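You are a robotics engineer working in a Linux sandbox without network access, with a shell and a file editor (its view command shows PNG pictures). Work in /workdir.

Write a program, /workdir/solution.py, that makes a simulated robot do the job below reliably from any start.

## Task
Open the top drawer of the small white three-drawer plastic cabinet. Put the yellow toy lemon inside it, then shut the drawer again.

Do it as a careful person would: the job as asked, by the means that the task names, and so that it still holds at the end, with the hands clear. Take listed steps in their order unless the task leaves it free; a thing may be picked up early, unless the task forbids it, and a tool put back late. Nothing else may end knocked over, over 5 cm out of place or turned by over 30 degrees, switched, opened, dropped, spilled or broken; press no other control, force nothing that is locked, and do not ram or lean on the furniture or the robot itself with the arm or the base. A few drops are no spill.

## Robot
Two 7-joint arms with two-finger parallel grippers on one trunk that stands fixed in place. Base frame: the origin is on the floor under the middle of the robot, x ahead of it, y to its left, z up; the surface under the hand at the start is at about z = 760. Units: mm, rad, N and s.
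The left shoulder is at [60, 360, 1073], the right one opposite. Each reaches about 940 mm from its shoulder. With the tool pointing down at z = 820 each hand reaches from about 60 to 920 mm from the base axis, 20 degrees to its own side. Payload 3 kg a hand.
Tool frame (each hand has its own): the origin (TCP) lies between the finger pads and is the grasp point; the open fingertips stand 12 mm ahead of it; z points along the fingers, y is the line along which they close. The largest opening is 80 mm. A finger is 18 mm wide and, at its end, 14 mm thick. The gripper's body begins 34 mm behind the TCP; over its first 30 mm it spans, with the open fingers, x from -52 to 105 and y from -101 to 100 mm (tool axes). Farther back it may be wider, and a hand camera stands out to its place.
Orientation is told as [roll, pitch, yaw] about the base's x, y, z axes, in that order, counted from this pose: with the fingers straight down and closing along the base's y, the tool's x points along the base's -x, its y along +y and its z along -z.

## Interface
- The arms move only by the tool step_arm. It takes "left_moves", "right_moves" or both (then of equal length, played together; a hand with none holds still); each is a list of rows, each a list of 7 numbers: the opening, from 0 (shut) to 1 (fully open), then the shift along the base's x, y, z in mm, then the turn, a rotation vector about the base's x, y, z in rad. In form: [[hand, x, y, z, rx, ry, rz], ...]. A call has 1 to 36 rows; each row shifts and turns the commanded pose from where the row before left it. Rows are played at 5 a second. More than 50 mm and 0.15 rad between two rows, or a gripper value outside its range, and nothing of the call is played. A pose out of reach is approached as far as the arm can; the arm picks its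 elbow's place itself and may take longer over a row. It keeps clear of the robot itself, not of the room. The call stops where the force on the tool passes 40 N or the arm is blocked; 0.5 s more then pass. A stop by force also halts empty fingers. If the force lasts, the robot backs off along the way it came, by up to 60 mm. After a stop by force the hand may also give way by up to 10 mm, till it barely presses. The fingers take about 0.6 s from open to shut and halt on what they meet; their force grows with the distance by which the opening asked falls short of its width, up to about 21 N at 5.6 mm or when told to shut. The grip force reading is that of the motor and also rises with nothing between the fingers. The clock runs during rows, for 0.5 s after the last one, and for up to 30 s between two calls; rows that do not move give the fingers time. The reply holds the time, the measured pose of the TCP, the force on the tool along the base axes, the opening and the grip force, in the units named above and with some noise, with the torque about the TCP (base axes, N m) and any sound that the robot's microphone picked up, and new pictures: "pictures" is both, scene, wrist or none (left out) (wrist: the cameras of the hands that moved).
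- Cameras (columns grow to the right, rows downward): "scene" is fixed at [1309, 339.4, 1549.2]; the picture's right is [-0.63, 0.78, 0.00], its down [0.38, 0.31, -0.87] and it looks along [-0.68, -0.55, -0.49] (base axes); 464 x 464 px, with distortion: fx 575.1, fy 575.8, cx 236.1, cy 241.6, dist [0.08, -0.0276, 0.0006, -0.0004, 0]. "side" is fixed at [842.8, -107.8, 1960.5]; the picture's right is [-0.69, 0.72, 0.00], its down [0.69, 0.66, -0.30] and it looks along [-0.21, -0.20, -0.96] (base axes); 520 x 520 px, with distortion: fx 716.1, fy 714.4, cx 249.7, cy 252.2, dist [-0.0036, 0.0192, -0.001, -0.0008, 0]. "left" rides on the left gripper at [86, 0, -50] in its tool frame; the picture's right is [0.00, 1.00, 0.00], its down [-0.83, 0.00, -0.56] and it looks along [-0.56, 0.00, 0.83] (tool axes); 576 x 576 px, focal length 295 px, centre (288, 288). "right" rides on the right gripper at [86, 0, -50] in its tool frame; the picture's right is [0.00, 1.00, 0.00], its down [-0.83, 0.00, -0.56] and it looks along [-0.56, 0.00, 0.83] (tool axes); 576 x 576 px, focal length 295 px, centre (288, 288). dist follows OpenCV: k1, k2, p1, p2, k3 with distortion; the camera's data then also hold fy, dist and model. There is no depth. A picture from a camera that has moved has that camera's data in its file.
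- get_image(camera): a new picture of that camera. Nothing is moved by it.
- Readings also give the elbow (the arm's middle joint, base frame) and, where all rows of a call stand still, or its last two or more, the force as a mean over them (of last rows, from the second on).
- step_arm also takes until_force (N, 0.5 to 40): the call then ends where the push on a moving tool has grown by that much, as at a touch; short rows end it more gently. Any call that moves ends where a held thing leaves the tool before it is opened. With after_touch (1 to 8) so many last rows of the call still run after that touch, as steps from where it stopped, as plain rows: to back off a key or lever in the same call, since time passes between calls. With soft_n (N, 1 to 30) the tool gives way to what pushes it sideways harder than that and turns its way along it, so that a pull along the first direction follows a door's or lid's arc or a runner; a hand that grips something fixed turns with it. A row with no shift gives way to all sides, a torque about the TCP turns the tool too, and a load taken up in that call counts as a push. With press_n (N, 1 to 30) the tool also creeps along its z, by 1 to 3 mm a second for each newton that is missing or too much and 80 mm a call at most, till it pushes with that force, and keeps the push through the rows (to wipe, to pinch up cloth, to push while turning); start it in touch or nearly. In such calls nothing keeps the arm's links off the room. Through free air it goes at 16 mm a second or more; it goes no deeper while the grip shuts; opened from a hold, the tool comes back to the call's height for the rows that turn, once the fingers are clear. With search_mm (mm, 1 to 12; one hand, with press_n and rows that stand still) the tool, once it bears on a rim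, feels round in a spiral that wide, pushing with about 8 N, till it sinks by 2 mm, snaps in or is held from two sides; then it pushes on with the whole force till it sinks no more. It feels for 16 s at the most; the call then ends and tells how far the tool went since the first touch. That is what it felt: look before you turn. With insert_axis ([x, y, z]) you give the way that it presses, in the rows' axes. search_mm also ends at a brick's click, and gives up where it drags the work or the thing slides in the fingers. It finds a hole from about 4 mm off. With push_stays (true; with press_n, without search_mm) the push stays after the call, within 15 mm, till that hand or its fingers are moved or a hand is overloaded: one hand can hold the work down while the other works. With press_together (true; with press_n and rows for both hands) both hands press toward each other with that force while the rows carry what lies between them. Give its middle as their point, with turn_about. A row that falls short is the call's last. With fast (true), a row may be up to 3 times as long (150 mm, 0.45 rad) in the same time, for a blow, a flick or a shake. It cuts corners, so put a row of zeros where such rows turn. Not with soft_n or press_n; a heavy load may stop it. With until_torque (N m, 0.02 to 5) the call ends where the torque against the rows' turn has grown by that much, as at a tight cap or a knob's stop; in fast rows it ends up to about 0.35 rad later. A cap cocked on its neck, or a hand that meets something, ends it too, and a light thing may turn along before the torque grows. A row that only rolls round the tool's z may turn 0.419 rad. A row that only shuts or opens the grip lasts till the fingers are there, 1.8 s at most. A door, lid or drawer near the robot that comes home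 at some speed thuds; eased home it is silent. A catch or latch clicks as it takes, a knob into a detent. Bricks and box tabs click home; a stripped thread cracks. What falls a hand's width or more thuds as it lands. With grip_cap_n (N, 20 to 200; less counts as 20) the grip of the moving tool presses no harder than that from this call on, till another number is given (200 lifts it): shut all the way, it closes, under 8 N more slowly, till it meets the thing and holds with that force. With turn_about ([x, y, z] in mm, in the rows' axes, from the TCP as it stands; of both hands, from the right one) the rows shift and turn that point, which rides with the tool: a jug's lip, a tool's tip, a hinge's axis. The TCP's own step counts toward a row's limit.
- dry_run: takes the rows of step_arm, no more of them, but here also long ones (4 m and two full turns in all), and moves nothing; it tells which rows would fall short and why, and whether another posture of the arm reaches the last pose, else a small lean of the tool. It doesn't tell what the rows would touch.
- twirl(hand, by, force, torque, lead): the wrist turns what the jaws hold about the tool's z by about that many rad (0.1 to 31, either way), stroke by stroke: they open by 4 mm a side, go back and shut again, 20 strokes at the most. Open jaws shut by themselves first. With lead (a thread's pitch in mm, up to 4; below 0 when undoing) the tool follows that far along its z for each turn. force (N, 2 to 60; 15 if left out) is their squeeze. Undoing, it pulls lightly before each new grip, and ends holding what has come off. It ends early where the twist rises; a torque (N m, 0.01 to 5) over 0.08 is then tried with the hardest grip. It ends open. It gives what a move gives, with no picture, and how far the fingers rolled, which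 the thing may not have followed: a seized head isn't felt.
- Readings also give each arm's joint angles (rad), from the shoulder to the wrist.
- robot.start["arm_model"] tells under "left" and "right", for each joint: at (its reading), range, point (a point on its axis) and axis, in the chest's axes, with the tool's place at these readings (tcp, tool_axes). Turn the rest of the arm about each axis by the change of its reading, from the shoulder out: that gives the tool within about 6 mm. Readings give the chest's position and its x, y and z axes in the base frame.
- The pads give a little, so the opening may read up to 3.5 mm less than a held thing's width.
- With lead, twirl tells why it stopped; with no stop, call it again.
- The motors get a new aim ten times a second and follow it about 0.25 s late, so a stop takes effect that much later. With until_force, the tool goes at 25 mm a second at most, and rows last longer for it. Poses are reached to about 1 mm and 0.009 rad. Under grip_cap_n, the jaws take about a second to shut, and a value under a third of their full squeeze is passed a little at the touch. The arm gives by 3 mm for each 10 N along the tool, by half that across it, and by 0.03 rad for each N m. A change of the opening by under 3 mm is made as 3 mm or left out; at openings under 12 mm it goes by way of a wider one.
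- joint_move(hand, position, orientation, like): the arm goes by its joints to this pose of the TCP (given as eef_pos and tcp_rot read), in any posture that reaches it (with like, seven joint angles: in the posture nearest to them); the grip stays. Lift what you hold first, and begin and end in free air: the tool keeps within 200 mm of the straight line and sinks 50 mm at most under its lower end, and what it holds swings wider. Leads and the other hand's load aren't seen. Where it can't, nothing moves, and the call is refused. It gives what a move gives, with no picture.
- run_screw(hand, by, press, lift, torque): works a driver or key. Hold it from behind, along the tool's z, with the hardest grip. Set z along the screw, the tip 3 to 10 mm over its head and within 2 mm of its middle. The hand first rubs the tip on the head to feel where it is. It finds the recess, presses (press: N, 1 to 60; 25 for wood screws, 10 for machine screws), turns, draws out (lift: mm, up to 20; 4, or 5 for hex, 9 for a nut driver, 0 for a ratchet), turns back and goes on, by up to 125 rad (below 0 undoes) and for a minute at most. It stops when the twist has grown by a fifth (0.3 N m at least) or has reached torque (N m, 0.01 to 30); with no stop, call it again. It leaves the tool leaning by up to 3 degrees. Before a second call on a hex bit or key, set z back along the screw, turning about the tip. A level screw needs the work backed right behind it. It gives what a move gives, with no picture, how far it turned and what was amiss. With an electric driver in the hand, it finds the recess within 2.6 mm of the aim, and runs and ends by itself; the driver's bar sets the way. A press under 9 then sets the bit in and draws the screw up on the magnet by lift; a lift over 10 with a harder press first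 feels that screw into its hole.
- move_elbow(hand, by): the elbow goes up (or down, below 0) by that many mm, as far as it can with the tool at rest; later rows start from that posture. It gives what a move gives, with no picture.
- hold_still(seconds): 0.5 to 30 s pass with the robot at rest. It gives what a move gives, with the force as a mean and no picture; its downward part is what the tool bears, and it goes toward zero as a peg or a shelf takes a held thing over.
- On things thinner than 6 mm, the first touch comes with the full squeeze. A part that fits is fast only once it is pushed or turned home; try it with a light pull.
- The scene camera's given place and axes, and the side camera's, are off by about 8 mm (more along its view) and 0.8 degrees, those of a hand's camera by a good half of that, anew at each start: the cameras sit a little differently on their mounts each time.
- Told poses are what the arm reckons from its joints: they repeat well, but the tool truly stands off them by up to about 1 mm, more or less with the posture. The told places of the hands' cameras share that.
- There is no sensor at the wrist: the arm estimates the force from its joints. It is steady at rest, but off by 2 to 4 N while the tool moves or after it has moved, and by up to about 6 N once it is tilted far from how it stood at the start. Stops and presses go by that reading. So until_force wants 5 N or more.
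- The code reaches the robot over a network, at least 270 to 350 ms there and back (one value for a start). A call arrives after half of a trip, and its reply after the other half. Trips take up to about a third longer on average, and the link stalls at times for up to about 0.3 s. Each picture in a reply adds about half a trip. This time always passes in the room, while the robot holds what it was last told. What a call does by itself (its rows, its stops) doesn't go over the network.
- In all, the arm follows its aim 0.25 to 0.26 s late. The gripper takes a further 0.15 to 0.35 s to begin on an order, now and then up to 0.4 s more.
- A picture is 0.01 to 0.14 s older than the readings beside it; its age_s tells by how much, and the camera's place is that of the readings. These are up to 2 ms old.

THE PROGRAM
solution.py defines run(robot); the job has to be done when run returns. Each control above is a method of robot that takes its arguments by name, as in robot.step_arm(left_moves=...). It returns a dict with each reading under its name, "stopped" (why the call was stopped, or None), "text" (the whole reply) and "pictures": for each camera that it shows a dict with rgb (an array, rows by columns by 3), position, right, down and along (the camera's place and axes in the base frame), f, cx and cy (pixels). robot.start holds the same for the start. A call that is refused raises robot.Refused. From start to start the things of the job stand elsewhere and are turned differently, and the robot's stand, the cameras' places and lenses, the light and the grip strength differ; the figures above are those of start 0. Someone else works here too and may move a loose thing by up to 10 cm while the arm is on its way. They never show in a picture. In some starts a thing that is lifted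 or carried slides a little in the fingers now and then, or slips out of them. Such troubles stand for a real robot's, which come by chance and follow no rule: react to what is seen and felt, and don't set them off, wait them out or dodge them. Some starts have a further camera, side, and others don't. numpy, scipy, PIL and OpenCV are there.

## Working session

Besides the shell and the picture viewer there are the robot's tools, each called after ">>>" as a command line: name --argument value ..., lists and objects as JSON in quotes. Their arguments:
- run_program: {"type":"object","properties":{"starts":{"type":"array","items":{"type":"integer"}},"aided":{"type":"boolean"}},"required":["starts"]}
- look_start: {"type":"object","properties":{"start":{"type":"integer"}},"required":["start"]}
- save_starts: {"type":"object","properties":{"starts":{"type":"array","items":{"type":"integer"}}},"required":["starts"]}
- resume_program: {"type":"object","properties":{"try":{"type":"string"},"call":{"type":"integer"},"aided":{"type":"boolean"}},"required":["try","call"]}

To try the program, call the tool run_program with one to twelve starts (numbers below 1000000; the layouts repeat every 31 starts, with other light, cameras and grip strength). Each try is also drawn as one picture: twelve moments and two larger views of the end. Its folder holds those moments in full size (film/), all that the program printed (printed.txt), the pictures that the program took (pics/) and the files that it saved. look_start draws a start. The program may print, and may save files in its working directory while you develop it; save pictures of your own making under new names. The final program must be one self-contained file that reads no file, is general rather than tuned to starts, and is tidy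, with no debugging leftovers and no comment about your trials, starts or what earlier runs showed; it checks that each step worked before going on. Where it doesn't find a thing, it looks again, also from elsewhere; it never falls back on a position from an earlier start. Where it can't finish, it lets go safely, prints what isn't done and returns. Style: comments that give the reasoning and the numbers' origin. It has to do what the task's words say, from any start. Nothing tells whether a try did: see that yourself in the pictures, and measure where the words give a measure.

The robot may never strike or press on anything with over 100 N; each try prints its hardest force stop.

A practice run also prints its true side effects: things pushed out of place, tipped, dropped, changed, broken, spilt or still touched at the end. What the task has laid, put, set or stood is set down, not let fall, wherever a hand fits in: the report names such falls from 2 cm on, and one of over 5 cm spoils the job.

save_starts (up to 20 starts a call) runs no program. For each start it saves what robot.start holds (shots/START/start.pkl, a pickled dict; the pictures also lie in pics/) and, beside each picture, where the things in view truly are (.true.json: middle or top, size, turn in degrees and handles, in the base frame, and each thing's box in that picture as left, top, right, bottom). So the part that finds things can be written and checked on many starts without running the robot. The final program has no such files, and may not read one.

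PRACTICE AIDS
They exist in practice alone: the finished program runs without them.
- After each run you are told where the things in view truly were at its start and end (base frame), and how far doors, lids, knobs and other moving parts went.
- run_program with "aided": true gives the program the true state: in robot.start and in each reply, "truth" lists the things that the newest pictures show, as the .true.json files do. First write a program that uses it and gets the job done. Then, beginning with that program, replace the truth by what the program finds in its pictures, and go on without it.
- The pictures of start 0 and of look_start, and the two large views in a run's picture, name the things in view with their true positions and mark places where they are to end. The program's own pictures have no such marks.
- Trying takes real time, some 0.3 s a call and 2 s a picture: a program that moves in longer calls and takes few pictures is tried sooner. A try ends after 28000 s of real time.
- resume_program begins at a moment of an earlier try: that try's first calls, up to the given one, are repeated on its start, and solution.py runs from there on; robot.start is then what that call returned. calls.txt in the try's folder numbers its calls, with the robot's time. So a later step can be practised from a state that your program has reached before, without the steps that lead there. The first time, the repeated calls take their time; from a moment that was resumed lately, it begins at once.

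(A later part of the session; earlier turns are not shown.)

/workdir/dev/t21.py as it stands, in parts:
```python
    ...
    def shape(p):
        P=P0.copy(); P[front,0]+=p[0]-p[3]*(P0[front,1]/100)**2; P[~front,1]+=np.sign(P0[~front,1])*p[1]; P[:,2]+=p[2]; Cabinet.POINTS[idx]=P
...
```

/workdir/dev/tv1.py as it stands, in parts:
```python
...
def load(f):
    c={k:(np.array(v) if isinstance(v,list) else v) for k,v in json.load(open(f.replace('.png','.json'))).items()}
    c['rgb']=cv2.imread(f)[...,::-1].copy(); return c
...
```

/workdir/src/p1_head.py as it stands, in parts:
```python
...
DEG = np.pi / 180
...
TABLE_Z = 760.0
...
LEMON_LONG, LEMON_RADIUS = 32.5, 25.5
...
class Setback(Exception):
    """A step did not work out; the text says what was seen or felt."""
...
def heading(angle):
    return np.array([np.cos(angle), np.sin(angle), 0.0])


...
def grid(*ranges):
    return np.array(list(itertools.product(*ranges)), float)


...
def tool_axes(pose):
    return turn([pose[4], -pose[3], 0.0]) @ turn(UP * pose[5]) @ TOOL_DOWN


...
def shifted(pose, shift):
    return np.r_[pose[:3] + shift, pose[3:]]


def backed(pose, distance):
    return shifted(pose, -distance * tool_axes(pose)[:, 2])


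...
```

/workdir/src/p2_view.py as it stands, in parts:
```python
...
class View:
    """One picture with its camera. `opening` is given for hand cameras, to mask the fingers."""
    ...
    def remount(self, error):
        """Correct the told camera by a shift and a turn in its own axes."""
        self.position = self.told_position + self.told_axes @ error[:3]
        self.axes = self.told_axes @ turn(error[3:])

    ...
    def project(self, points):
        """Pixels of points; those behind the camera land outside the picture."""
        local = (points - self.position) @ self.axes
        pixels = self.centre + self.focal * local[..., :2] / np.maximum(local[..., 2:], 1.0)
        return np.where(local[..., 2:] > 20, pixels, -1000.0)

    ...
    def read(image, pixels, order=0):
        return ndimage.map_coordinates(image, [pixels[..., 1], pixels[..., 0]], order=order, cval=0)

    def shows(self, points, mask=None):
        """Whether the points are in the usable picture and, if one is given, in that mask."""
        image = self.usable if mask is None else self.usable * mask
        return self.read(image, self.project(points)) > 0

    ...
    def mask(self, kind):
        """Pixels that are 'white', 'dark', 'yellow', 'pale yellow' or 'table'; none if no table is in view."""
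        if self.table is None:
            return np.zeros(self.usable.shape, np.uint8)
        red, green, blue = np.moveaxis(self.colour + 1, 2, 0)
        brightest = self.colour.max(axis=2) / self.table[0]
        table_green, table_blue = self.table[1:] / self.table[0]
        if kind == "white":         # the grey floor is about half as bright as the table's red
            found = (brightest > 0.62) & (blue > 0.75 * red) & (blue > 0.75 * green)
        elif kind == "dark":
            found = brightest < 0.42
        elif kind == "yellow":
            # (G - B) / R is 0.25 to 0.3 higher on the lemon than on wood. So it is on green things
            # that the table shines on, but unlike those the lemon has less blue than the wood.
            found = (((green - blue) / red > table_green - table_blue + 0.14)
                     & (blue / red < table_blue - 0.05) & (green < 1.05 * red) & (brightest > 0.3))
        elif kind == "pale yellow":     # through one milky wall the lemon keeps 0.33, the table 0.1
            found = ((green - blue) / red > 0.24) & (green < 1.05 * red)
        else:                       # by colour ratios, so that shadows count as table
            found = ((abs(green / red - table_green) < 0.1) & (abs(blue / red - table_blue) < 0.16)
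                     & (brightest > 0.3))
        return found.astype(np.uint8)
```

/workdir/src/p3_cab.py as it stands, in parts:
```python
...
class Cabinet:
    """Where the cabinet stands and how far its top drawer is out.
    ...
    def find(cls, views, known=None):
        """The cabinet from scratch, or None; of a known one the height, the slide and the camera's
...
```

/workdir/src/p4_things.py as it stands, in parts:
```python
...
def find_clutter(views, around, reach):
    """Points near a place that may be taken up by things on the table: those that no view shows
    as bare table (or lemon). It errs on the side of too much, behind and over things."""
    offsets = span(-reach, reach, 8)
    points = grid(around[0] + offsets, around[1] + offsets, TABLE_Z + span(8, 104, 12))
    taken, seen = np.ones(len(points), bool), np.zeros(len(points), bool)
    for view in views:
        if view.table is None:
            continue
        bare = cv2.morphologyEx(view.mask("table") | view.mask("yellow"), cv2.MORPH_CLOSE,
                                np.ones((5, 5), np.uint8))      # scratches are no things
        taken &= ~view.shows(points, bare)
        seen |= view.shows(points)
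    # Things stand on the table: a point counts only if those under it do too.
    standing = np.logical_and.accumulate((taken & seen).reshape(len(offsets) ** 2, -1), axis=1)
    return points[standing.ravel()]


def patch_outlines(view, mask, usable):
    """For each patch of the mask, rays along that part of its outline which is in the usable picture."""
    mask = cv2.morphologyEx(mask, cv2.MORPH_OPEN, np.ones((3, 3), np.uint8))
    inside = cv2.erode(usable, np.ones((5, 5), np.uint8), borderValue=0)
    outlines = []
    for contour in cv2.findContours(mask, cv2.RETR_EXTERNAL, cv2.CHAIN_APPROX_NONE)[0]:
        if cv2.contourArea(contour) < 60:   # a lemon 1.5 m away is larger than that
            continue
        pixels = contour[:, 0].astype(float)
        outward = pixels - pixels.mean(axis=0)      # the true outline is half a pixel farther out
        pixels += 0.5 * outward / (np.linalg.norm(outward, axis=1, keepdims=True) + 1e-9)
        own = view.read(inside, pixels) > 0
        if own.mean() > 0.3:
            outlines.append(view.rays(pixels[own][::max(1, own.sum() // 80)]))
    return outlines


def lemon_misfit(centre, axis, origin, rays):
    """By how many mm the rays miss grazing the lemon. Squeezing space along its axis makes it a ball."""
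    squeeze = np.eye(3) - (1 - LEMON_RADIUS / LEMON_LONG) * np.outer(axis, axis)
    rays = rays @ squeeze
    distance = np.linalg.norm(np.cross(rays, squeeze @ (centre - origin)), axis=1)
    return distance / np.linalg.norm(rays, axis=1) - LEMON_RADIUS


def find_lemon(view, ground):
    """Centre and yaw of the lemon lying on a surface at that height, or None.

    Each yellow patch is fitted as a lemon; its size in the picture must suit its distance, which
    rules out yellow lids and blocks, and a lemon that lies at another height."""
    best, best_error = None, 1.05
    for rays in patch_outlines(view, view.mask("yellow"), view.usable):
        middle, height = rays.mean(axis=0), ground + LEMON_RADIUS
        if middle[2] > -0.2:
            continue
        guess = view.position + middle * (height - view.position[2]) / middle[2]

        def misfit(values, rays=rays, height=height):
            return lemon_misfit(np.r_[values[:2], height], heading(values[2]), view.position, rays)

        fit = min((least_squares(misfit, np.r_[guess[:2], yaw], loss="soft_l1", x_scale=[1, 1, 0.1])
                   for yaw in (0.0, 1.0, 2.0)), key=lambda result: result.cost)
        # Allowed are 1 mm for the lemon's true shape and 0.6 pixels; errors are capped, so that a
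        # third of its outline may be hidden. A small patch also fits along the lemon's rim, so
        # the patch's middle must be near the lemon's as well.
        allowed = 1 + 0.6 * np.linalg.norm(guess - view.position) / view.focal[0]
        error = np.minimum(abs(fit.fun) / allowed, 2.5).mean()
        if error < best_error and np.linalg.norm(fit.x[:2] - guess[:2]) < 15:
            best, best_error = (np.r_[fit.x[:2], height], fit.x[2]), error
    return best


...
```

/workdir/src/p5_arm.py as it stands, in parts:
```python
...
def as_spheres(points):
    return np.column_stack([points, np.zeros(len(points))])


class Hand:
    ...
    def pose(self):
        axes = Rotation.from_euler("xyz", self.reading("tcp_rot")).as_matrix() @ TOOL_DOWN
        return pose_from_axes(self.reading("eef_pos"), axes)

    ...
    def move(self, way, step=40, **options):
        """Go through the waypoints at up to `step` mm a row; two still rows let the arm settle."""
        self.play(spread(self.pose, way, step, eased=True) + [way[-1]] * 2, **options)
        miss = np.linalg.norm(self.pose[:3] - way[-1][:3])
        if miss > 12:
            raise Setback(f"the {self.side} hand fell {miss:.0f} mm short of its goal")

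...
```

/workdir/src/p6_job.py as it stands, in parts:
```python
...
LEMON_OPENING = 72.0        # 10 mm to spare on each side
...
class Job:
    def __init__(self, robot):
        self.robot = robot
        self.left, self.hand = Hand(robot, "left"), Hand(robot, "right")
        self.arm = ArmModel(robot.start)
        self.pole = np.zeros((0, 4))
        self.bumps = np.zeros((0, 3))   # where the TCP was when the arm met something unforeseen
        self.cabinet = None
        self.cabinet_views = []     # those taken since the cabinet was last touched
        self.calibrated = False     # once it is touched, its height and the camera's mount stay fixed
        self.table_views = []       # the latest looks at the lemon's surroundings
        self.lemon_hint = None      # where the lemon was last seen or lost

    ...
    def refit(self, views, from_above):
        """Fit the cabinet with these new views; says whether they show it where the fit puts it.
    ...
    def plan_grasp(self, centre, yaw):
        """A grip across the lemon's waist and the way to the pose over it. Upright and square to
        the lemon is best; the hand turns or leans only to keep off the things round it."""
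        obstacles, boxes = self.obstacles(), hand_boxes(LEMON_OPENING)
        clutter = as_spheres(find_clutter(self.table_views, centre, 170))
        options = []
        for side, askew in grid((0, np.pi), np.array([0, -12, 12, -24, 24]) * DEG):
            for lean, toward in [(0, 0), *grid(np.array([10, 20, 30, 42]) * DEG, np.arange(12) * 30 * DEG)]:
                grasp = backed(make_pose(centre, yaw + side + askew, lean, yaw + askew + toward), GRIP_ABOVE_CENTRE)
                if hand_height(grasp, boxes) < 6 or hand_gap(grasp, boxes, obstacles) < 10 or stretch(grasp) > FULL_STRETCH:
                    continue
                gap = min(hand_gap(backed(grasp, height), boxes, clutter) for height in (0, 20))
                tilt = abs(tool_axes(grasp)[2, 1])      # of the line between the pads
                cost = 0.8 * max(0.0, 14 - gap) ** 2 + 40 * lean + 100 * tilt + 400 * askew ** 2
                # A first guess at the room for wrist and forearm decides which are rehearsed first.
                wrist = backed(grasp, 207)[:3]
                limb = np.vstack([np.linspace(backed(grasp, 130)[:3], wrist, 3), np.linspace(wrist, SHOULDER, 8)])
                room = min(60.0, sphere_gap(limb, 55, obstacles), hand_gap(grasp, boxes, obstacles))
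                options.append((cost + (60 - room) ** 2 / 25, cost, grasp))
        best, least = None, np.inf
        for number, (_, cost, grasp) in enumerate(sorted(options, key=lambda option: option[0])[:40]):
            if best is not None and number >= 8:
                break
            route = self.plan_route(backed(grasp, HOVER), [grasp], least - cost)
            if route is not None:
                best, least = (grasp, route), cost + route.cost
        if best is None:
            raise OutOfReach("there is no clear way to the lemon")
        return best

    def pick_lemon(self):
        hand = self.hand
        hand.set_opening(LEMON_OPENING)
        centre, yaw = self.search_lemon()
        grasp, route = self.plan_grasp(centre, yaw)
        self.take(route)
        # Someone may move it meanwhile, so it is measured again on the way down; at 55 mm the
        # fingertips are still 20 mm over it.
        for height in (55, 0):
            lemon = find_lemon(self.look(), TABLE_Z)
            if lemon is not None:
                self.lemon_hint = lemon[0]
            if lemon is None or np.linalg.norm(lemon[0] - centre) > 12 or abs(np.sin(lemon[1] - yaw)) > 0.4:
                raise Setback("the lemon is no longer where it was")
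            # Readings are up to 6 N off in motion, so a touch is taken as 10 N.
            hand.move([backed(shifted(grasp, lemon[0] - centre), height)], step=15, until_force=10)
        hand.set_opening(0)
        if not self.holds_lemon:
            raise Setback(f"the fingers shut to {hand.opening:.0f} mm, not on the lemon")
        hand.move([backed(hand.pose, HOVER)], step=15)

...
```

```bash
cd /workdir && for d in runs/016_start9004 runs/016_start8015 runs/016_start8021; do echo $d; grep -E "RELOC|L |held" $d/dbg.txt | head -14| cut -c1-230; done; ls runs/016_start9004/pics | grep png | tr '\n' ' '; cat mp.py
```

```text
runs/016_start9004
 L 597.5,-316.3,786,19; L 598.2,-315.4,786,19; L -; L 599.4,-315.8,786,23;  fit [1053.1 -335.9 1050. ] 131.97 s0.0 g0.8 [94, 99, 82, 83, 0] True
 L 598.6,-317.2,786,17; L 598.8,-317.1,786,18;  grasp [ 597.8 -317.5  788.3] [19.   6.2 18.2] 1 20 1.3s
 L 599.1,-317.5,786,17; L 600.5,-317.2,786,17;  t57 grip 0 50.2 [ 599.3 -317.4  788.3] [-2.4 -2.2 -1.6]
  RELOCATE [ 635.2 -182.6  785.5] 125.470778044405 clear 6.894268469698723
 L 638.6,-191.7,786,118; L 638.1,-192.0,786,117;  grasp [ 638.3 -192.9  788.3] [ -5.1  19.3 104.8] 1 77 4.3s
 L -;  t162 grip 72.0 71.6 [ 649.7 -236.3  910.2] [-0.3 -0.1 -2.6]
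 L 637.9,-192.2,786,121; L 638.4,-191.7,786,117;  grasp [ 638.6 -192.7  788.3] [ -5.2  19.3 105.1] 1 82 3.5s
 L -;  t193 grip 72.0 71.6 [ 650.4 -235.9  910.7] [ 0.3 -1.7  0.1]
 L 638.0,-192.1,786,121; L 638.2,-191.6,786,116;  grasp [ 638.4 -192.6  788.3] [ -5.   19.4 104.4] 1 75 2.6s
 L -;  t222 grip 72.0 71.6 [ 648.8 -236.4  910.9] [-1.1 -3.3 -2.3]
 L 637.7,-192.0,786,122; L 638.3,-191.5,786,117;  grasp [ 638.  -192.   788.5] [  5.4   8.4 117.2] 1 50 3.6s
 L 638.8,-192.4,786,119; L -;  t258 grip 72.0 71.6 [ 634.1 -200.6  842.8] [-1.  -1.9 -1.3]
 L 637.7,-191.8,786,120; L 638.2,-192.0,786,117;  grasp [ 638.5 -193.   788.3] [ -5.1  19.3 104.9] 1 78 3.8s
 L 638.3,-191.7,786,121; L -;  t293 grip 72.0 71.6 [ 643.5 -210.8  840.4] [-1.  -1.  -1.3]
runs/016_start8015
 L 641.9,-203.1,786,40; L 642.0,-203.1,786,43; L 641.3,-202.4,786,38; L 642.7,-202.4,786,44;  t21 posture [ 77.  46. -25. 104. -30. 152. 125.] err [-1. -0.  1. -0. -0.  0. -0.]
 L 641.2,-204.1,786,37; L 641.0,-204.5,786,41;  grasp [ 641.  -204.5  788.5] [ 0.   0.  40.7] 1 14 1.0s
 L 640.9,-204.4,786,40; L 641.0,-204.8,786,39;  t56 grip 0 49.7 [ 640.7 -204.8  789.1] [0.2 1.  1.1]
  RELOCATE [ 699.2 -186.1  785.5] 67.45812598186839 clear 3.1831534799078707
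 L 700.9,-185.6,786,66; L 701.1,-185.8,786,64;  grasp [ 700.6 -185.7  788.5] [ 9.9 -1.3 52.4] 1 14 3.4s
 L 700.5,-186.3,786,66; L 701.3,-185.7,786,68;  t151 grip 72.0 72.6 [ 697.7 -185.3  808.5] [0.1 0.  2.3]
 L 700.8,-185.9,786,64; L 700.7,-186.0,786,65;  grasp [ 699.9 -186.6  788.3] [15.  13.2 41.3] 1 14 3.3s
 L 701.7,-185.0,786,68; L 703.4,-183.4,786,69;  t185 grip 0 50.2 [ 702.7 -184.2  788.9] [-0.2  0.5  0.1]
  held [-0.2 -1.5  3.8]
  held [ 0.9 -2.   2.2]
runs/016_start8021
 L 639.2,-345.1,786,57; L 639.4,-344.6,786,61; L 638.4,-345.7,786,61; L 638.8,-346.0,786,57;  fit [1053.7 -337.1 1050. ] 132.07 s0.0 g0.8 [92, 100, 83, 87, 0] True
 L 638.9,-345.2,786,57;  t39 posture [-107.  -41.  106.  225.   40.   98.   -0.] err [-0. -0.  0.  0.  0.  0. -0.]
 L 639.8,-345.2,786,56;  grasp [ 640.1 -344.8  788.5] [-5.5 -8.3 56.3] 1 61 2.0s
 L 640.5,-344.4,786,58; L 640.3,-345.0,786,58;  t62 grip 0 49.5 [ 640.1 -345.3  788.8] [-0.6  1.5  1.1]
  RELOCATE [ 695.9 -248.3  785.5] 85.80514447270673 clear 3.31342469642303
 L 700.8,-243.3,786,85; L 700.5,-243.9,786,84;  grasp [ 700.  -243.9  788.5] [10.  -0.  59.9] 1 14 1.0s
 L 700.3,-243.5,786,84; L 701.0,-242.7,786,87;  t161 grip 72.0 72.5 [ 696.3 -242.6  809.4] [-0.6 -1.6  2.5]
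 L 700.5,-243.1,786,86; L 700.8,-243.5,786,84;  grasp [ 700.  -244.8  788.1] [  15.   26. -120.] 1 33 1.3s
 L 700.8,-242.7,786,86; L 700.7,-243.0,786,87;  t201 grip 0 50.3 [ 699.7 -244.8  787.8] [-1.9 -0.1 -1.1]
  held [ 4.7  0.2 -0.7]
  held [ 4.  -1.2  0. ]
000_left.png 000_right.png 000_scene.png 000_side.png 002_left.png 005_right.png 007_right.png 010_right.png 013_right.png 015_right.png 019_right.png 022_right.png 024_right.png 027_right.png 046_right.png 050_right.png 062_right.png 064_right.png 068_right.png 071_right.png 074_right.png 081_right.png 084_right.png 086_right.png 094_right.png 096_right.png 099_right.png 106_right.png 108_right.png 111_right.png 113_right.png 120_right.png 122_right.png 125_right.png 127_right.png 134_right.png 136_right.png 138_right.png 145_right.png 147_right.png 150_right.png 152_right.png 160_right.png 163_right.png 165_right.png 183_right.png 185_right.png import sys,cv2,numpy as np
out=sys.argv[1]; n=int(sys.argv[2]); S=int(sys.argv[3])
ims=[]
for f in sys.argv[4:]:
    im=cv2.imread(f); im=cv2.resize(im,(S,S),interpolation=cv2.INTER_CUBIC if S>im.shape[0] else cv2.INTER_AREA)
    cv2.putText(im,'/'.join([f.split('/')[-3][:16],f.split('/')[-1]]) if f.count('/')>1 else f,(5,18),0,0.5,(0,255,0),1); ims.append(im)
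while len(ims)%n: ims.append(np.zeros_like(ims[0]))
cv2.imwrite(out,np.vstack([np.hstack(ims[i:i+n]) for i in range(0,len(ims),n)]))
```

```bash
cd /workdir && python3 mp.py v/a.png 3 460 runs/016_start9004/pics/{062,064,068,108,111,113}_right.png; ls runs/016_start8015/pics runs/016_start8021/pics | grep right.png | tr '\n' ' '; cat dev/tv1.py
```

```text
000_right.png 005_right.png 007_right.png 010_right.png 014_right.png 017_right.png 021_right.png 023_right.png 026_right.png 029_right.png 045_right.png 048_right.png 060_right.png 062_right.png 066_right.png 069_right.png 071_right.png 074_right.png 083_right.png 085_right.png 088_right.png 091_right.png 096_right.png 098_right.png 106_right.png 108_right.png 124_right.png 126_right.png 000_right.png 005_right.png 007_right.png 010_right.png 013_right.png 015_right.png 019_right.png 023_right.png 027_right.png 030_right.png 047_right.png 050_right.png 062_right.png 064_right.png 068_right.png 071_right.png 073_right.png 076_right.png 084_right.png 087_right.png 091_right.png 093_right.png 098_right.png 102_right.png 109_right.png 112_right.png 127_right.png 129_right.png import sys,json,glob,pickle,time; sys.path.insert(0,'/workdir/dev')
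import numpy as np,cv2
np.set_printoptions(precision=2,suppress=True,linewidth=200)
exec(''.join(open(f).read() for f in sorted(glob.glob('/workdir/src/p[1-6]*.py'))))
def load(f):
    c={k:(np.array(v) if isinstance(v,list) else v) for k,v in json.load(open(f.replace('.png','.json'))).items()}
    c['rgb']=cv2.imread(f)[...,::-1].copy(); return c
DY={1:100,2:100,4:100,7:50,9:50,10:50,11:50,22:0}
if __name__=='__main__':
  for s,dy in DY.items():
    fs=sorted(glob.glob(f'/workdir/runs/006_start{s}/pics/*right.png'))
    V=[View(load(f),80 if i<7 else 36) for i,f in enumerate(fs)]
    t=time.time(); st=Cabinet.find_stand(V[:3]); t1=time.time()-t
    T=np.r_[1054,-386+dy,1050,132*DEG]
    print(s,st[:2]-T[:2],'%.1f'%(st[2]/DEG),'%.1fs'%t1)
    c=Cabinet(np.r_[st[:2],TABLE_Z+LID_HEIGHT,st[2],np.zeros(7)])
    def rep(tag,V): print('   ',tag,c.state[:3]-T[:3],'%.2f'%(c.yaw/DEG),'%.1f'%c.slide,c.mount[:3],c.mount[3:]/DEG,np.array([c.agreement(V,k) for k in range(4)]),'%.1fs'%(time.time()-t))
    c.fit(V[:3],c.STAND,(16,10,6),[OUTLINE]); c.fit(V[:3],c.EVERYTHING,(6,4,3)); rep('survey',V[:3])
    c.fit(V[:5],c.EVERYTHING,(14,10,6),[OUTLINE]);c.fit(V[:5],c.EVERYTHING,(6,4,3)); rep('B',V[3:5])
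    c.fit(V[:5]+V[6:7],c.EVERYTHING,(10,6,4,3)); rep('D',V[6:7])
    c.fit(V[:5]+V[6:],c.EVERYTHING,(6,4,3)); rep('E',V[7:])
    c.find_slide(V[3:5]); a=c.slide; c.fit(V[3:5],c.STAND_AND_SLIDE,(4,3,3)); rep('slide %.0f'%a,V[3:5])
```

View /workdir/v/a.png

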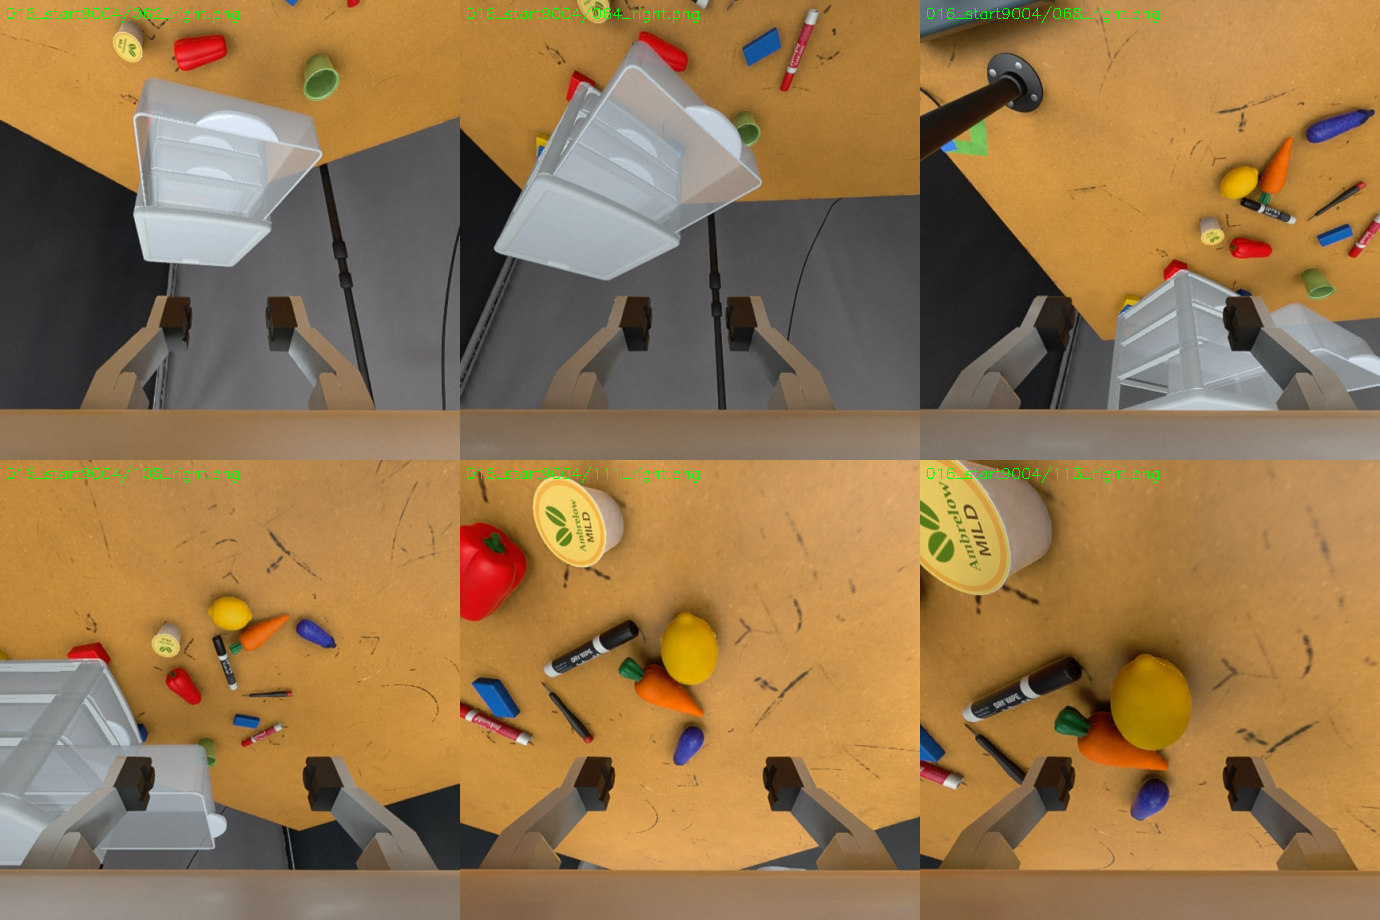

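```bash
cd /workdir && cat > dev/t30.py <<'EOF'
exec(open('/workdir/dev/tv1.py').read().split("DY=")[0])
ims=[]
for f in sys.argv[1:]:
    v=View(load(f),72); m=v.mask('yellow')
    im=v.colour.astype(np.uint8)[...,::-1].copy()
    m2=cv2.morphologyEx(m, cv2.MORPH_OPEN, np.ones((3, 3), np.uint8))
    cv2.drawContours(im,cv2.findContours(m2,cv2.RETR_LIST,cv2.CHAIN_APPROX_NONE)[0],-1,(255,0,255),1)
    print(f,v.table,v.table/v.table[0],find_lemon(v,TABLE_Z)); ims.append(im[100:460,100:460])
cv2.imwrite('v/a.png',np.hstack(ims))
EOF
python3 dev/t30.py runs/016_start9004/pics/{074,111,113}_right.png
```

```text
runs/016_start9004/pics/074_right.png [184.47 133.95  68.69] [1.   0.73 0.37] None
runs/016_start9004/pics/111_right.png [207.18 150.76  78.8 ] [1.   0.73 0.38] (array([ 638.16, -190.26,  785.5 ]), np.float64(-1.076268931895774))
runs/016_start9004/pics/113_right.png [173.51 125.34  73.98] [1.   0.72 0.43] None
```

View /workdir/v/a.png

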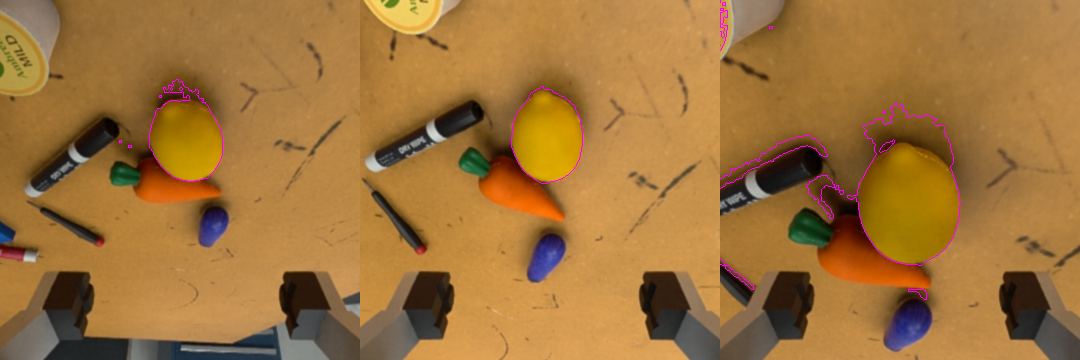

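```bash
cd /workdir && cat > dev/t31.py <<'EOF'
exec(open('/workdir/dev/tv1.py').read().split("DY=")[0])
for f,col in (('074',286),('113',295)):
    v=View(load(f'runs/016_start9004/pics/{f}_right.png'),72)
    tg,tb=v.table[1:]/v.table[0]
    print(f)
    for r in range(170,380,14):
        R,G,B=v.colour[r,col]+1; print('  ',r,v.colour[r,col].round(),'%.2f %.2f'%((G-B)/R-(tg-tb),tb-B/R),end=';' if r%28==2 else '\n')
EOF
python3 dev/t31.py
```

```text
074
   170 [131.  94.  42.] 0.04 0.04;   184 [99. 68. 18.] 0.14 0.18
   198 [78. 44.  4.] 0.15 0.31;   212 [142.  97.   0.] 0.32 0.36
   226 [156. 111.   0.] 0.36 0.37;   240 [168. 126.   0.] 0.39 0.37
   254 [188. 144.   0.] 0.41 0.37;   268 [198. 152.   0.] 0.41 0.37
   282 [154.  65.   0.] 0.07 0.37;   296 [221. 100.   6.] 0.07 0.34
   310 [167. 119.  58.] 0.01 0.02;   324 [160. 115.  56.] 0.01 0.02
   338 [178. 128.  62.] 0.01 0.02;   352 [187. 135.  68.] 0.00 0.01
   366 [187. 136.  71.] -0.01 -0.01;113
   170 [159. 114.  51.] 0.10 0.10;   184 [156. 112.  49.] 0.10 0.10
   198 [146. 103.  44.] 0.11 0.12;   212 [137.  97.  38.] 0.13 0.15
   226 [120.  83.  25.] 0.18 0.21;   240 [76. 49.  9.] 0.21 0.29
   254 [155. 107.   1.] 0.38 0.42;   268 [167. 118.   1.] 0.40 0.42
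   282 [167. 120.   1.] 0.41 0.42;   296 [171. 126.   1.] 0.43 0.42
   310 [169. 127.   1.] 0.45 0.41;   324 [163. 124.   0.] 0.46 0.42
   338 [158. 121.   1.] 0.46 0.41;   352 [160. 124.   2.] 0.46 0.41
   366 [117.  45.   5.] 0.04 0.38;
```

```bash
cd /workdir && cat > dev/t32.py <<'EOF'
exec(open('/workdir/dev/tv1.py').read().split("DY=")[0])
rows=[]
for run,ks in (('016_start8015',('066','069','074')),('016_start8021',('068','071','076'))):
    ims=[]
    for k in ks:
        v=View(load(f'runs/{run}/pics/{k}_right.png'),72); l=find_lemon(v,TABLE_Z)
        bare=cv2.morphologyEx(v.mask("table") | v.mask("yellow"), cv2.MORPH_CLOSE,np.ones((5, 5), np.uint8))
        im=v.colour.astype(np.uint8)[...,::-1].copy()
        cv2.drawContours(im,cv2.findContours(bare,cv2.RETR_LIST,cv2.CHAIN_APPROX_NONE)[0],-1,(255,0,255),1)
        c=v.project(l[0]).astype(int); w=90 if k!=ks[2] else 180
        ims.append(cv2.resize(cv2.getRectSubPix(im,(2*w,2*w),(float(c[0]),float(c[1]))),(400,400),interpolation=cv2.INTER_CUBIC))
    rows.append(np.hstack(ims))
cv2.imwrite('v/a.png',np.vstack(rows))
EOF
python3 dev/t32.py
```

```text
(no output)
```

View /workdir/v/a.png

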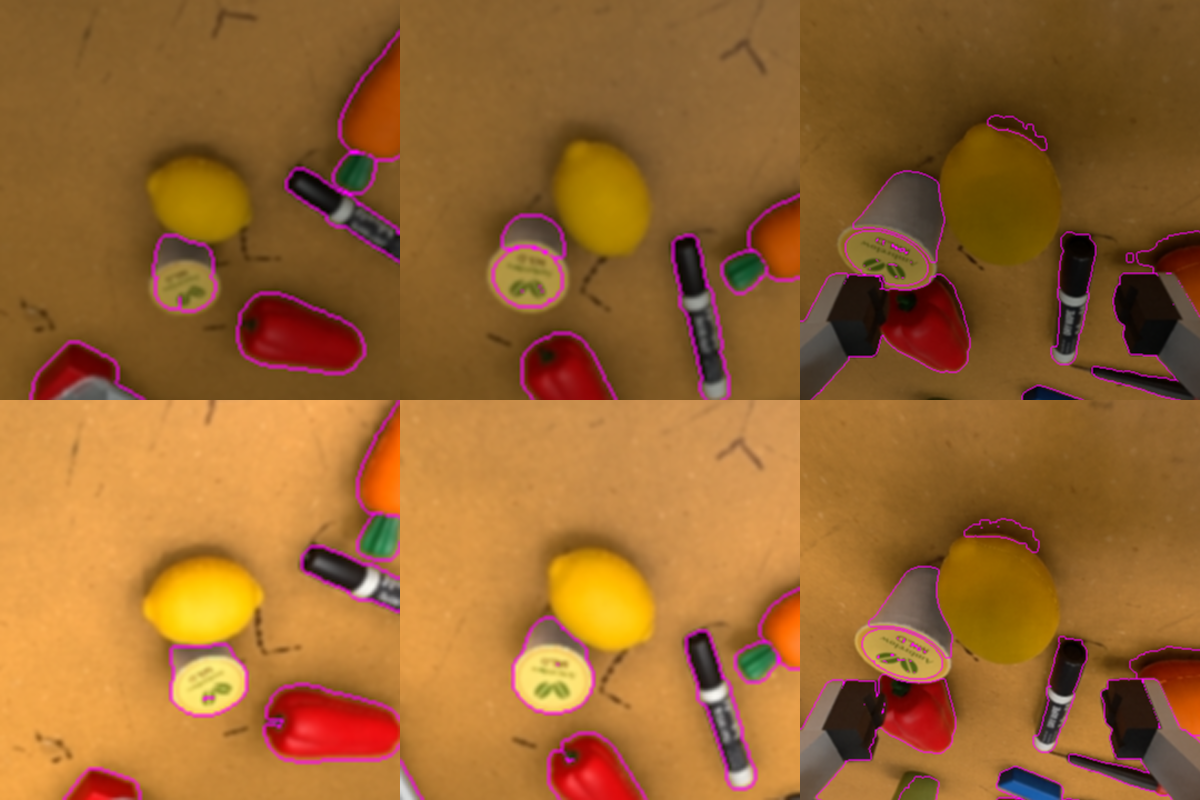

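```bash
cd /workdir && cp -r src src_016 && python3 - <<'EOF'
p='src/p2_view.py'; s=open(p).read()
old=s[s.index('        elif kind == "yellow":'):s.index('        elif kind == "pale yellow"')]
new='''        elif kind in ("yellow", "deep yellow"):
            # (G - B) / R is 0.25 to 0.45 higher on the lemon than on wood, by camera, and up to half
            # of that in its shadow; one of the two margins parts them. It is as high on green things
            # that the table shines on, but unlike those the lemon has less blue than the wood.
            margin = 0.14 if kind == "yellow" else 0.25
            found = (((green - blue) / red > table_green - table_blue + margin)
                     & (blue / red < table_blue - 0.05) & (green < 1.05 * red) & (brightest > 0.3))
'''
s=s.replace(old,new)
s=s.replace('''"""Pixels that are 'white', 'dark', 'yellow', 'pale yellow' or 'table'; none if no table is in view."""''',
 '''"""Pixels that are 'white', 'dark', 'table', or 'yellow', 'deep yellow' or 'pale yellow'."""''')
open(p,'w').write(s)

p='src/p4_things.py'; s=open(p).read()
s=s.replace('''    for rays in patch_outlines(view, view.mask("yellow"), view.usable):
''','''    for rays in [outline for kind in ("yellow", "deep yellow")
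                 for outline in patch_outlines(view, view.mask(kind), view.usable)]:
''')
old=s[s.index('        bare = cv2.morphologyEx'):s.index('def patch_outlines')]
new='''        # Scratches are closed over; things are grown by 2 pixels, since their rims blend into the wood.
        bare = cv2.dilate(view.mask("table") | view.mask("yellow"), np.ones((5, 5), np.uint8))
        taken &= ~view.shows(points, cv2.erode(bare, np.ones((9, 9), np.uint8)))
        seen |= view.shows(points)
    # Things stand on the table: a point counts only if one under it does, or next to that for an overhang.
    standing = (taken & seen).reshape(len(offsets), len(offsets), -1)
    for layer in range(1, standing.shape[2]):
        standing[..., layer] &= ndimage.maximum_filter(standing[..., layer - 1], 3)
    return points[standing.ravel()]


'''
s=s.replace(old,new)
open(p,'w').write(s)

p='src/p6_job.py'; s=open(p).read()
s=s.replace('''        self.cabinet = None
        self.cabinet_views = [] ''','''        self.felt = np.zeros((0, 3))    # where the fingertips were when they met something beside the lemon
        self.cabinet = None
        self.cabinet_views = [] ''')
s=s.replace("clutter = as_spheres(find_clutter(self.table_views, centre, 170))","clutter = as_spheres(np.vstack([find_clutter(self.table_views, centre, 170), self.felt]))")
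s=s.replace('''            # Readings are up to 6 N off in motion, so a touch is taken as 10 N.
            hand.move([backed(shifted(grasp, lemon[0] - centre), height)], step=15, until_force=10)
''','''            try:    # readings are up to 6 N off in motion, so a touch is taken as 10 N
                hand.move([backed(shifted(grasp, lemon[0] - centre), height)], step=15, until_force=10)
            except Stopped:
                tips = grid([0], np.array([1, -1]) * (LEMON_OPENING / 2 + 7), [14])
                self.felt = np.vstack([self.felt, hand.pose[:3] + tips @ tool_axes(hand.pose).T])
                raise Setback("the fingers met something on the way down") from None
''')
open(p,'w').write(s)
EOF
cat > dev/t33.py <<'EOF'
import sys,glob,re
exec(open('/workdir/dev/tv1.py').read().split("DY=")[0])
old={}; exec(''.join(open(f).read() for f in sorted(glob.glob('/workdir/src_016/p[1-6]*.py'))),old)
n=both=gain=0; D=[]
for d in sorted(glob.glob('runs/01[2-6]_*'))[int(sys.argv[1])::2]:
    for f in sorted(glob.glob(d+'/pics/*.png')):
        p=load(f); op=72 if 'right' in f or 'left' in f else None
        a=old['find_lemon'](old['View'](p,op),760.); b=find_lemon(View(p,op),760.); n+=1
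        if a is not None and b is not None:
            both+=1; D.append(np.r_[np.linalg.norm(a[0]-b[0]),abs(np.sin(a[1]-b[1]))/DEG])
            if D[-1][0]>4: print('diff',f,a[0],b[0])
        elif b is not None: print('gain',f,b[0])
        elif a is not None: print('loss',f,a[0])
print(n,both,np.percentile(D,[50,95,100],axis=0))
EOF
export OMP_NUM_THREADS=1; python3 dev/t33.py 0 > v/o0.txt & python3 dev/t33.py 1 > v/o1.txt; wait; cat v/o0.txt v/o1.txt | sed 's/runs\///; s/pics\///'
```

```text
gain 014_start113/051_right.png [ 521.64 -294.8   785.5 ]
gain 015_start6004/048_right.png [ 499.89 -168.24  785.5 ]
gain 015_start6004/062_right.png [ 491.44 -164.2   785.5 ]
560 220 [[ 0.    0.  ]
 [ 0.87  1.1 ]
 [ 2.97 19.99]]
gain 014_start123/048_right.png [ 537.02 -383.12  785.5 ]
gain 015_start7005/046_right.png [ 543.71 -384.08  785.5 ]
713 252 [[0.   0.  ]
 [0.98 2.01]
 [2.84 6.16]]
```

```bash
cd /workdir && sed -i "s/m=v.mask('yellow')/m=v.mask('deep yellow')/" dev/t30.py && python3 dev/t30.py runs/016_start9004/pics/{074,111,113}_right.png; grep -c . v/o0.txt v/o1.txt
```

```text
runs/016_start9004/pics/074_right.png [184.47 133.95  68.69] [1.   0.73 0.37] None
runs/016_start9004/pics/111_right.png [207.18 150.76  78.8 ] [1.   0.73 0.38] (array([ 638.16, -190.26,  785.5 ]), np.float64(-1.076268931895774))
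runs/016_start9004/pics/113_right.png [173.51 125.34  73.98] [1.   0.72 0.43] None
v/o0.txt:6
v/o1.txt:5
```

View /workdir/v/a.png

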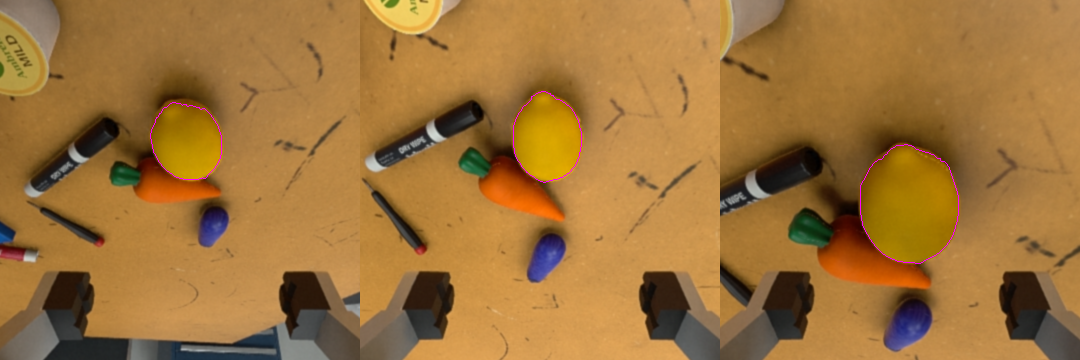

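```bash
cd /workdir && cat dev/t6.py | head -30; cat > dev/t34.py <<'EOF'
exec(open('/workdir/dev/tv1.py').read().split("DY=")[0])
def mount(run):
    fs=sorted(glob.glob(run+'/pics/*right.png'))
    V=[View(load(f),80 if i<6 else 36) for i,f in enumerate(fs[:8])]
    j=Job.__new__(Job); j.calibrated=False; j.cabinet=Cabinet.find(V[:4]); j.cabinet_views=V[:4]
    j.refit(V[4:6],True); j.refit(V[6:7],False); j.refit(V[7:8],False)
    return j.cabinet.mount,fs
def errs(view):
    out=[]
    for kind in ("yellow","deep yellow"):
      e=[]
      for rays in patch_outlines(view, view.mask(kind), view.usable):
        middle,height=rays.mean(0),785.5
        guess=view.position+middle*(height-view.position[2])/middle[2]
        f=lambda v:lemon_misfit(np.r_[v[:2],height],heading(v[2]),view.position,rays)
        fit=min((least_squares(f,np.r_[guess[:2],y],loss='soft_l1',x_scale=[1,1,.1]) for y in (0.,1.,2.)),key=lambda r:r.cost)
        al=1+.6*np.linalg.norm(guess-view.position)/295
        e.append((np.minimum(abs(fit.fun)/al,2.5).mean(),np.median(fit.fun),np.linalg.norm(guess-view.position)))
      out.append(min(e) if e else (9,0,0))
    return np.array(out)
if __name__=='__main__':
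    m,fs=mount('runs/016_start9004'); print(m)
    for k in ('024','027','068','074','111','113','125','127'):
        pass
    for f in fs[8:26]:
        v=View(load(f),72); v.remount(m); print(f[-13:],errs(v).ravel(),find_lemon(v,760.) is not None)
EOF
python3 dev/t34.py
```

```text
from tv1 import *
sn,co=np.sin(CAMERA_TILT),np.cos(CAMERA_TILT); TT=np.array([[0,1,0],[-co,0,-sn],[-sn,0,co]])
def posev(v): R=v.told_axes@TT; return pose_from_axes(v.told_position-R@CAMERA_AT,R)
def calib(run):
    fs=sorted(glob.glob(f'/workdir/runs/{run}/pics/*right.png'))
    V=[View(load(f),80 if i<6 else 36) for i,f in enumerate(fs[:8])]
    j=Job.__new__(Job); j.cabinet=Cabinet.find(V[:4]); j.cabinet_views=V[:4]; j.calibrated=False
    j.refit(V[4:6],True); j.refit(V[6:7],False); j.refit(V[7:8],False); return j,V,fs
if __name__=='__main__':
  j,V,fs=calib('009_start0'); c=j.cabinet; print(c.state)
  for n in ('057','060'):
    v=View(load(f'/workdir/runs/009_start0/pics/{n}_right.png'),50); v.remount(c.mount)
    print(posev(v),held_lemon(v,posev(v)))
[  0.76  -3.81 -14.08  -0.    -0.     0.  ]
024_right.png [  0.5   -0.72 205.74   1.14  -1.39 207.19] True
027_right.png [  0.98  -1.32 140.94   1.3   -1.44 142.3 ] True
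046_right.png [9 0 0 9 0 0] False
050_right.png [9 0 0 9 0 0] False
062_right.png [9 0 0 9 0 0] False
064_right.png [  1.33   0.01 706.95   1.47  -0.11 706.82] False
068_right.png [  0.44   0.68 439.1    1.    -1.6  440.31] True
071_right.png [  0.37   0.44 387.64   0.77  -1.41 387.84] True
074_right.png [  1.06   0.15 196.64   0.92  -0.91 207.09] True
081_right.png [  0.23  -0.01 386.19   0.92  -1.77 386.37] True
084_right.png [  0.34   0.43 387.83   0.81  -1.45 388.03] True
086_right.png [  1.06   0.31 197.44   0.92  -0.86 207.53] True
094_right.png [  0.25  -0.12 387.17   0.91  -1.67 387.38] True
096_right.png [  0.36   0.51 387.17   0.76  -1.27 387.4 ] True
099_right.png [  1.03   0.27 197.93   0.88  -0.91 207.65] True
106_right.png [  0.24  -0.13 387.25   0.91  -1.56 387.37] True
108_right.png [  0.37   0.42 387.85   0.75  -1.24 388.05] True
111_right.png [  0.42  -0.08 207.36   0.77  -1.14 208.24] True
```

```bash
cd /workdir && python3 - <<'EOF'
p='src/p4_things.py'; s=open(p).read()
old=s[s.index("        # Allowed are 1 mm"):s.index("        error = np.minimum(abs(fit.fun)")]
new='''        # Allowed are 0.8 mm for the lemon's true shape, 0.6 pixels, and the change of size from
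        # 7 mm of error in the distance. Errors are capped, so that a third of its outline may be
        # hidden. A small patch also fits along the lemon's rim, so the middles must agree as well.
        distance = np.linalg.norm(guess - view.position)
        allowed = 0.8 + 0.6 * distance / view.focal[0] + LEMON_RADIUS * 7 / distance
'''
s=s.replace(old,new); open(p,'w').write(s)
s=open('dev/t34.py').read()
s=s.replace("al=1+.6*np.linalg.norm(guess-view.position)/295","d=np.linalg.norm(guess-view.position); al=.8+.6*d/295+25.5*7/d")
s=s.replace("np.median(fit.fun),np.linalg.norm(guess-view.position)))","np.median(fit.fun),d,*fit.x[:2]))").replace("(9,0,0)","(9,0,0,0,0)")
s=s[:s.index("if __name__")]+'''if __name__=='__main__':
    R=[]
    for d in sorted(glob.glob('runs/01[2-6]_*'))[int(sys.argv[1])::2]:
        try: m,fs=mount(d)
        except Exception as e: print(d,'skip'); continue
        for f in fs:
            v=View(load(f),72); v.remount(m); e=errs(v); b=e[e[:,0].argmin()]
            R.append((f,m,e,b))
    pickle.dump(R,open(f'v/r{sys.argv[1]}.pkl','wb'))
'''
open('dev/t34.py','w').write(s)
EOF
export OMP_NUM_THREADS=1; python3 dev/t34.py 0 & python3 dev/t34.py 1; wait; python3 - <<'EOF'
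import pickle,numpy as np
np.set_printoptions(precision=2,suppress=True,linewidth=200)
R=pickle.load(open('/workdir/v/r0.pkl','rb'))+pickle.load(open('/workdir/v/r1.pkl','rb'))
M=np.array(list({r[0].split('/')[1]:r[1] for r in R}.values())); print('mount sd',M[:,:3].std(0),'mean',M[:,:3].mean(0),'max',abs(M[:,:3]).max(0))
B=np.array([r[3] for r in R])
for lo,hi in ((100,170),(170,260),(260,480),(480,2000)):
    k=(B[:,2]>lo)&(B[:,2]<hi)&(B[:,0]<3); print(lo,hi,np.histogram(B[k,0],[0,.3,.5,.7,.9,1.05,1.2,1.5,3])[0],'size',np.percentile(B[k&(B[:,0]<1.05),1],[0,10,50,90,100]))
for r in R:
    if .85<r[3][0]<1.12: print(r[0][5:].replace('pics/',''),r[3].round(2))
EOF
```

```text
mount sd [2.67 3.15 6.27] mean [-0.24 -0.23 -0.7 ] max [ 6.14 10.61 14.08]
100 170 [53  3  1  0  0  0  0  0] size [-1.32 -0.57 -0.1   0.17  0.42]
170 260 [56  1  6  0  0  0  0  3] size [-0.97 -0.67 -0.09  0.17  0.44]
260 480 [117  29   8   7   1   0   0  32] size [-0.59 -0.38 -0.1   0.35  0.69]
480 2000 [ 96  25   5   6  13  28 231  82] size [-1.13 -0.54 -0.11  0.35  0.63]
013_start77/014_right.png [   0.88    0.54  579.01  998.15 -411.47]
013_start77/086_right.png [  0.96   0.17 360.84 938.31   9.78]
013_start79/013_right.png [   0.9     0.36  587.66  999.82 -411.32]
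014_start119/053_right.png [  1.09   0.36 601.54 946.29   9.77]
016_start8025/107_right.png [   0.98    0.35  589.71  954.9  -449.12]
012_start64/013_right.png [   1.04    0.54  590.99 1000.63 -413.13]
012_start64/066_right.png [   0.87    0.54  592.24  999.49 -412.44]
012_start73/078_right.png [  0.86   0.11 356.32 918.3  -35.13]
013_start76/083_right.png [  0.95  -0.18 601.78 898.44 -39.33]
013_start76/094_right.png [  0.96  -0.02 671.74 886.09 -46.44]
013_start76/103_right.png [   1.07    0.03  866.76  980.97 -483.13]
013_start76/140_right.png [  0.86  -0.08 670.64 885.8  -45.21]
013_start76/185_right.png [  1.01   0.06 669.59 930.49 -52.68]
013_start76/196_right.png [  1.11   0.3  773.96 939.93 -47.22]
013_start76/218_right.png [  1.05   0.47 602.9  902.31 -42.85]
013_start76/261_right.png [  1.07   0.22 604.66 978.93   4.22]
013_start76/272_right.png [  0.93  -0.18 669.21 884.07 -45.65]
013_start76/304_right.png [   0.86   -0.44  689.5  1002.42 -473.94]
013_start76/312_right.png [  1.11   0.32 525.45 965.17  15.71]
013_start76/316_right.png [  0.99  -0.3  668.63 949.59  21.61]
013_start76/324_right.png [   0.91   -0.27  865.66  979.37 -482.38]
013_start76/327_right.png [  0.95   0.2  782.66 959.78  15.83]
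013_start76/358_right.png [  0.98   0.42 669.21 937.87 -50.09]
013_start76/366_right.png [   1.12   -0.65  866.74  981.71 -483.49]
014_start118/059_right.png [   0.92    0.08  598.79  933.73 -465.73]
```

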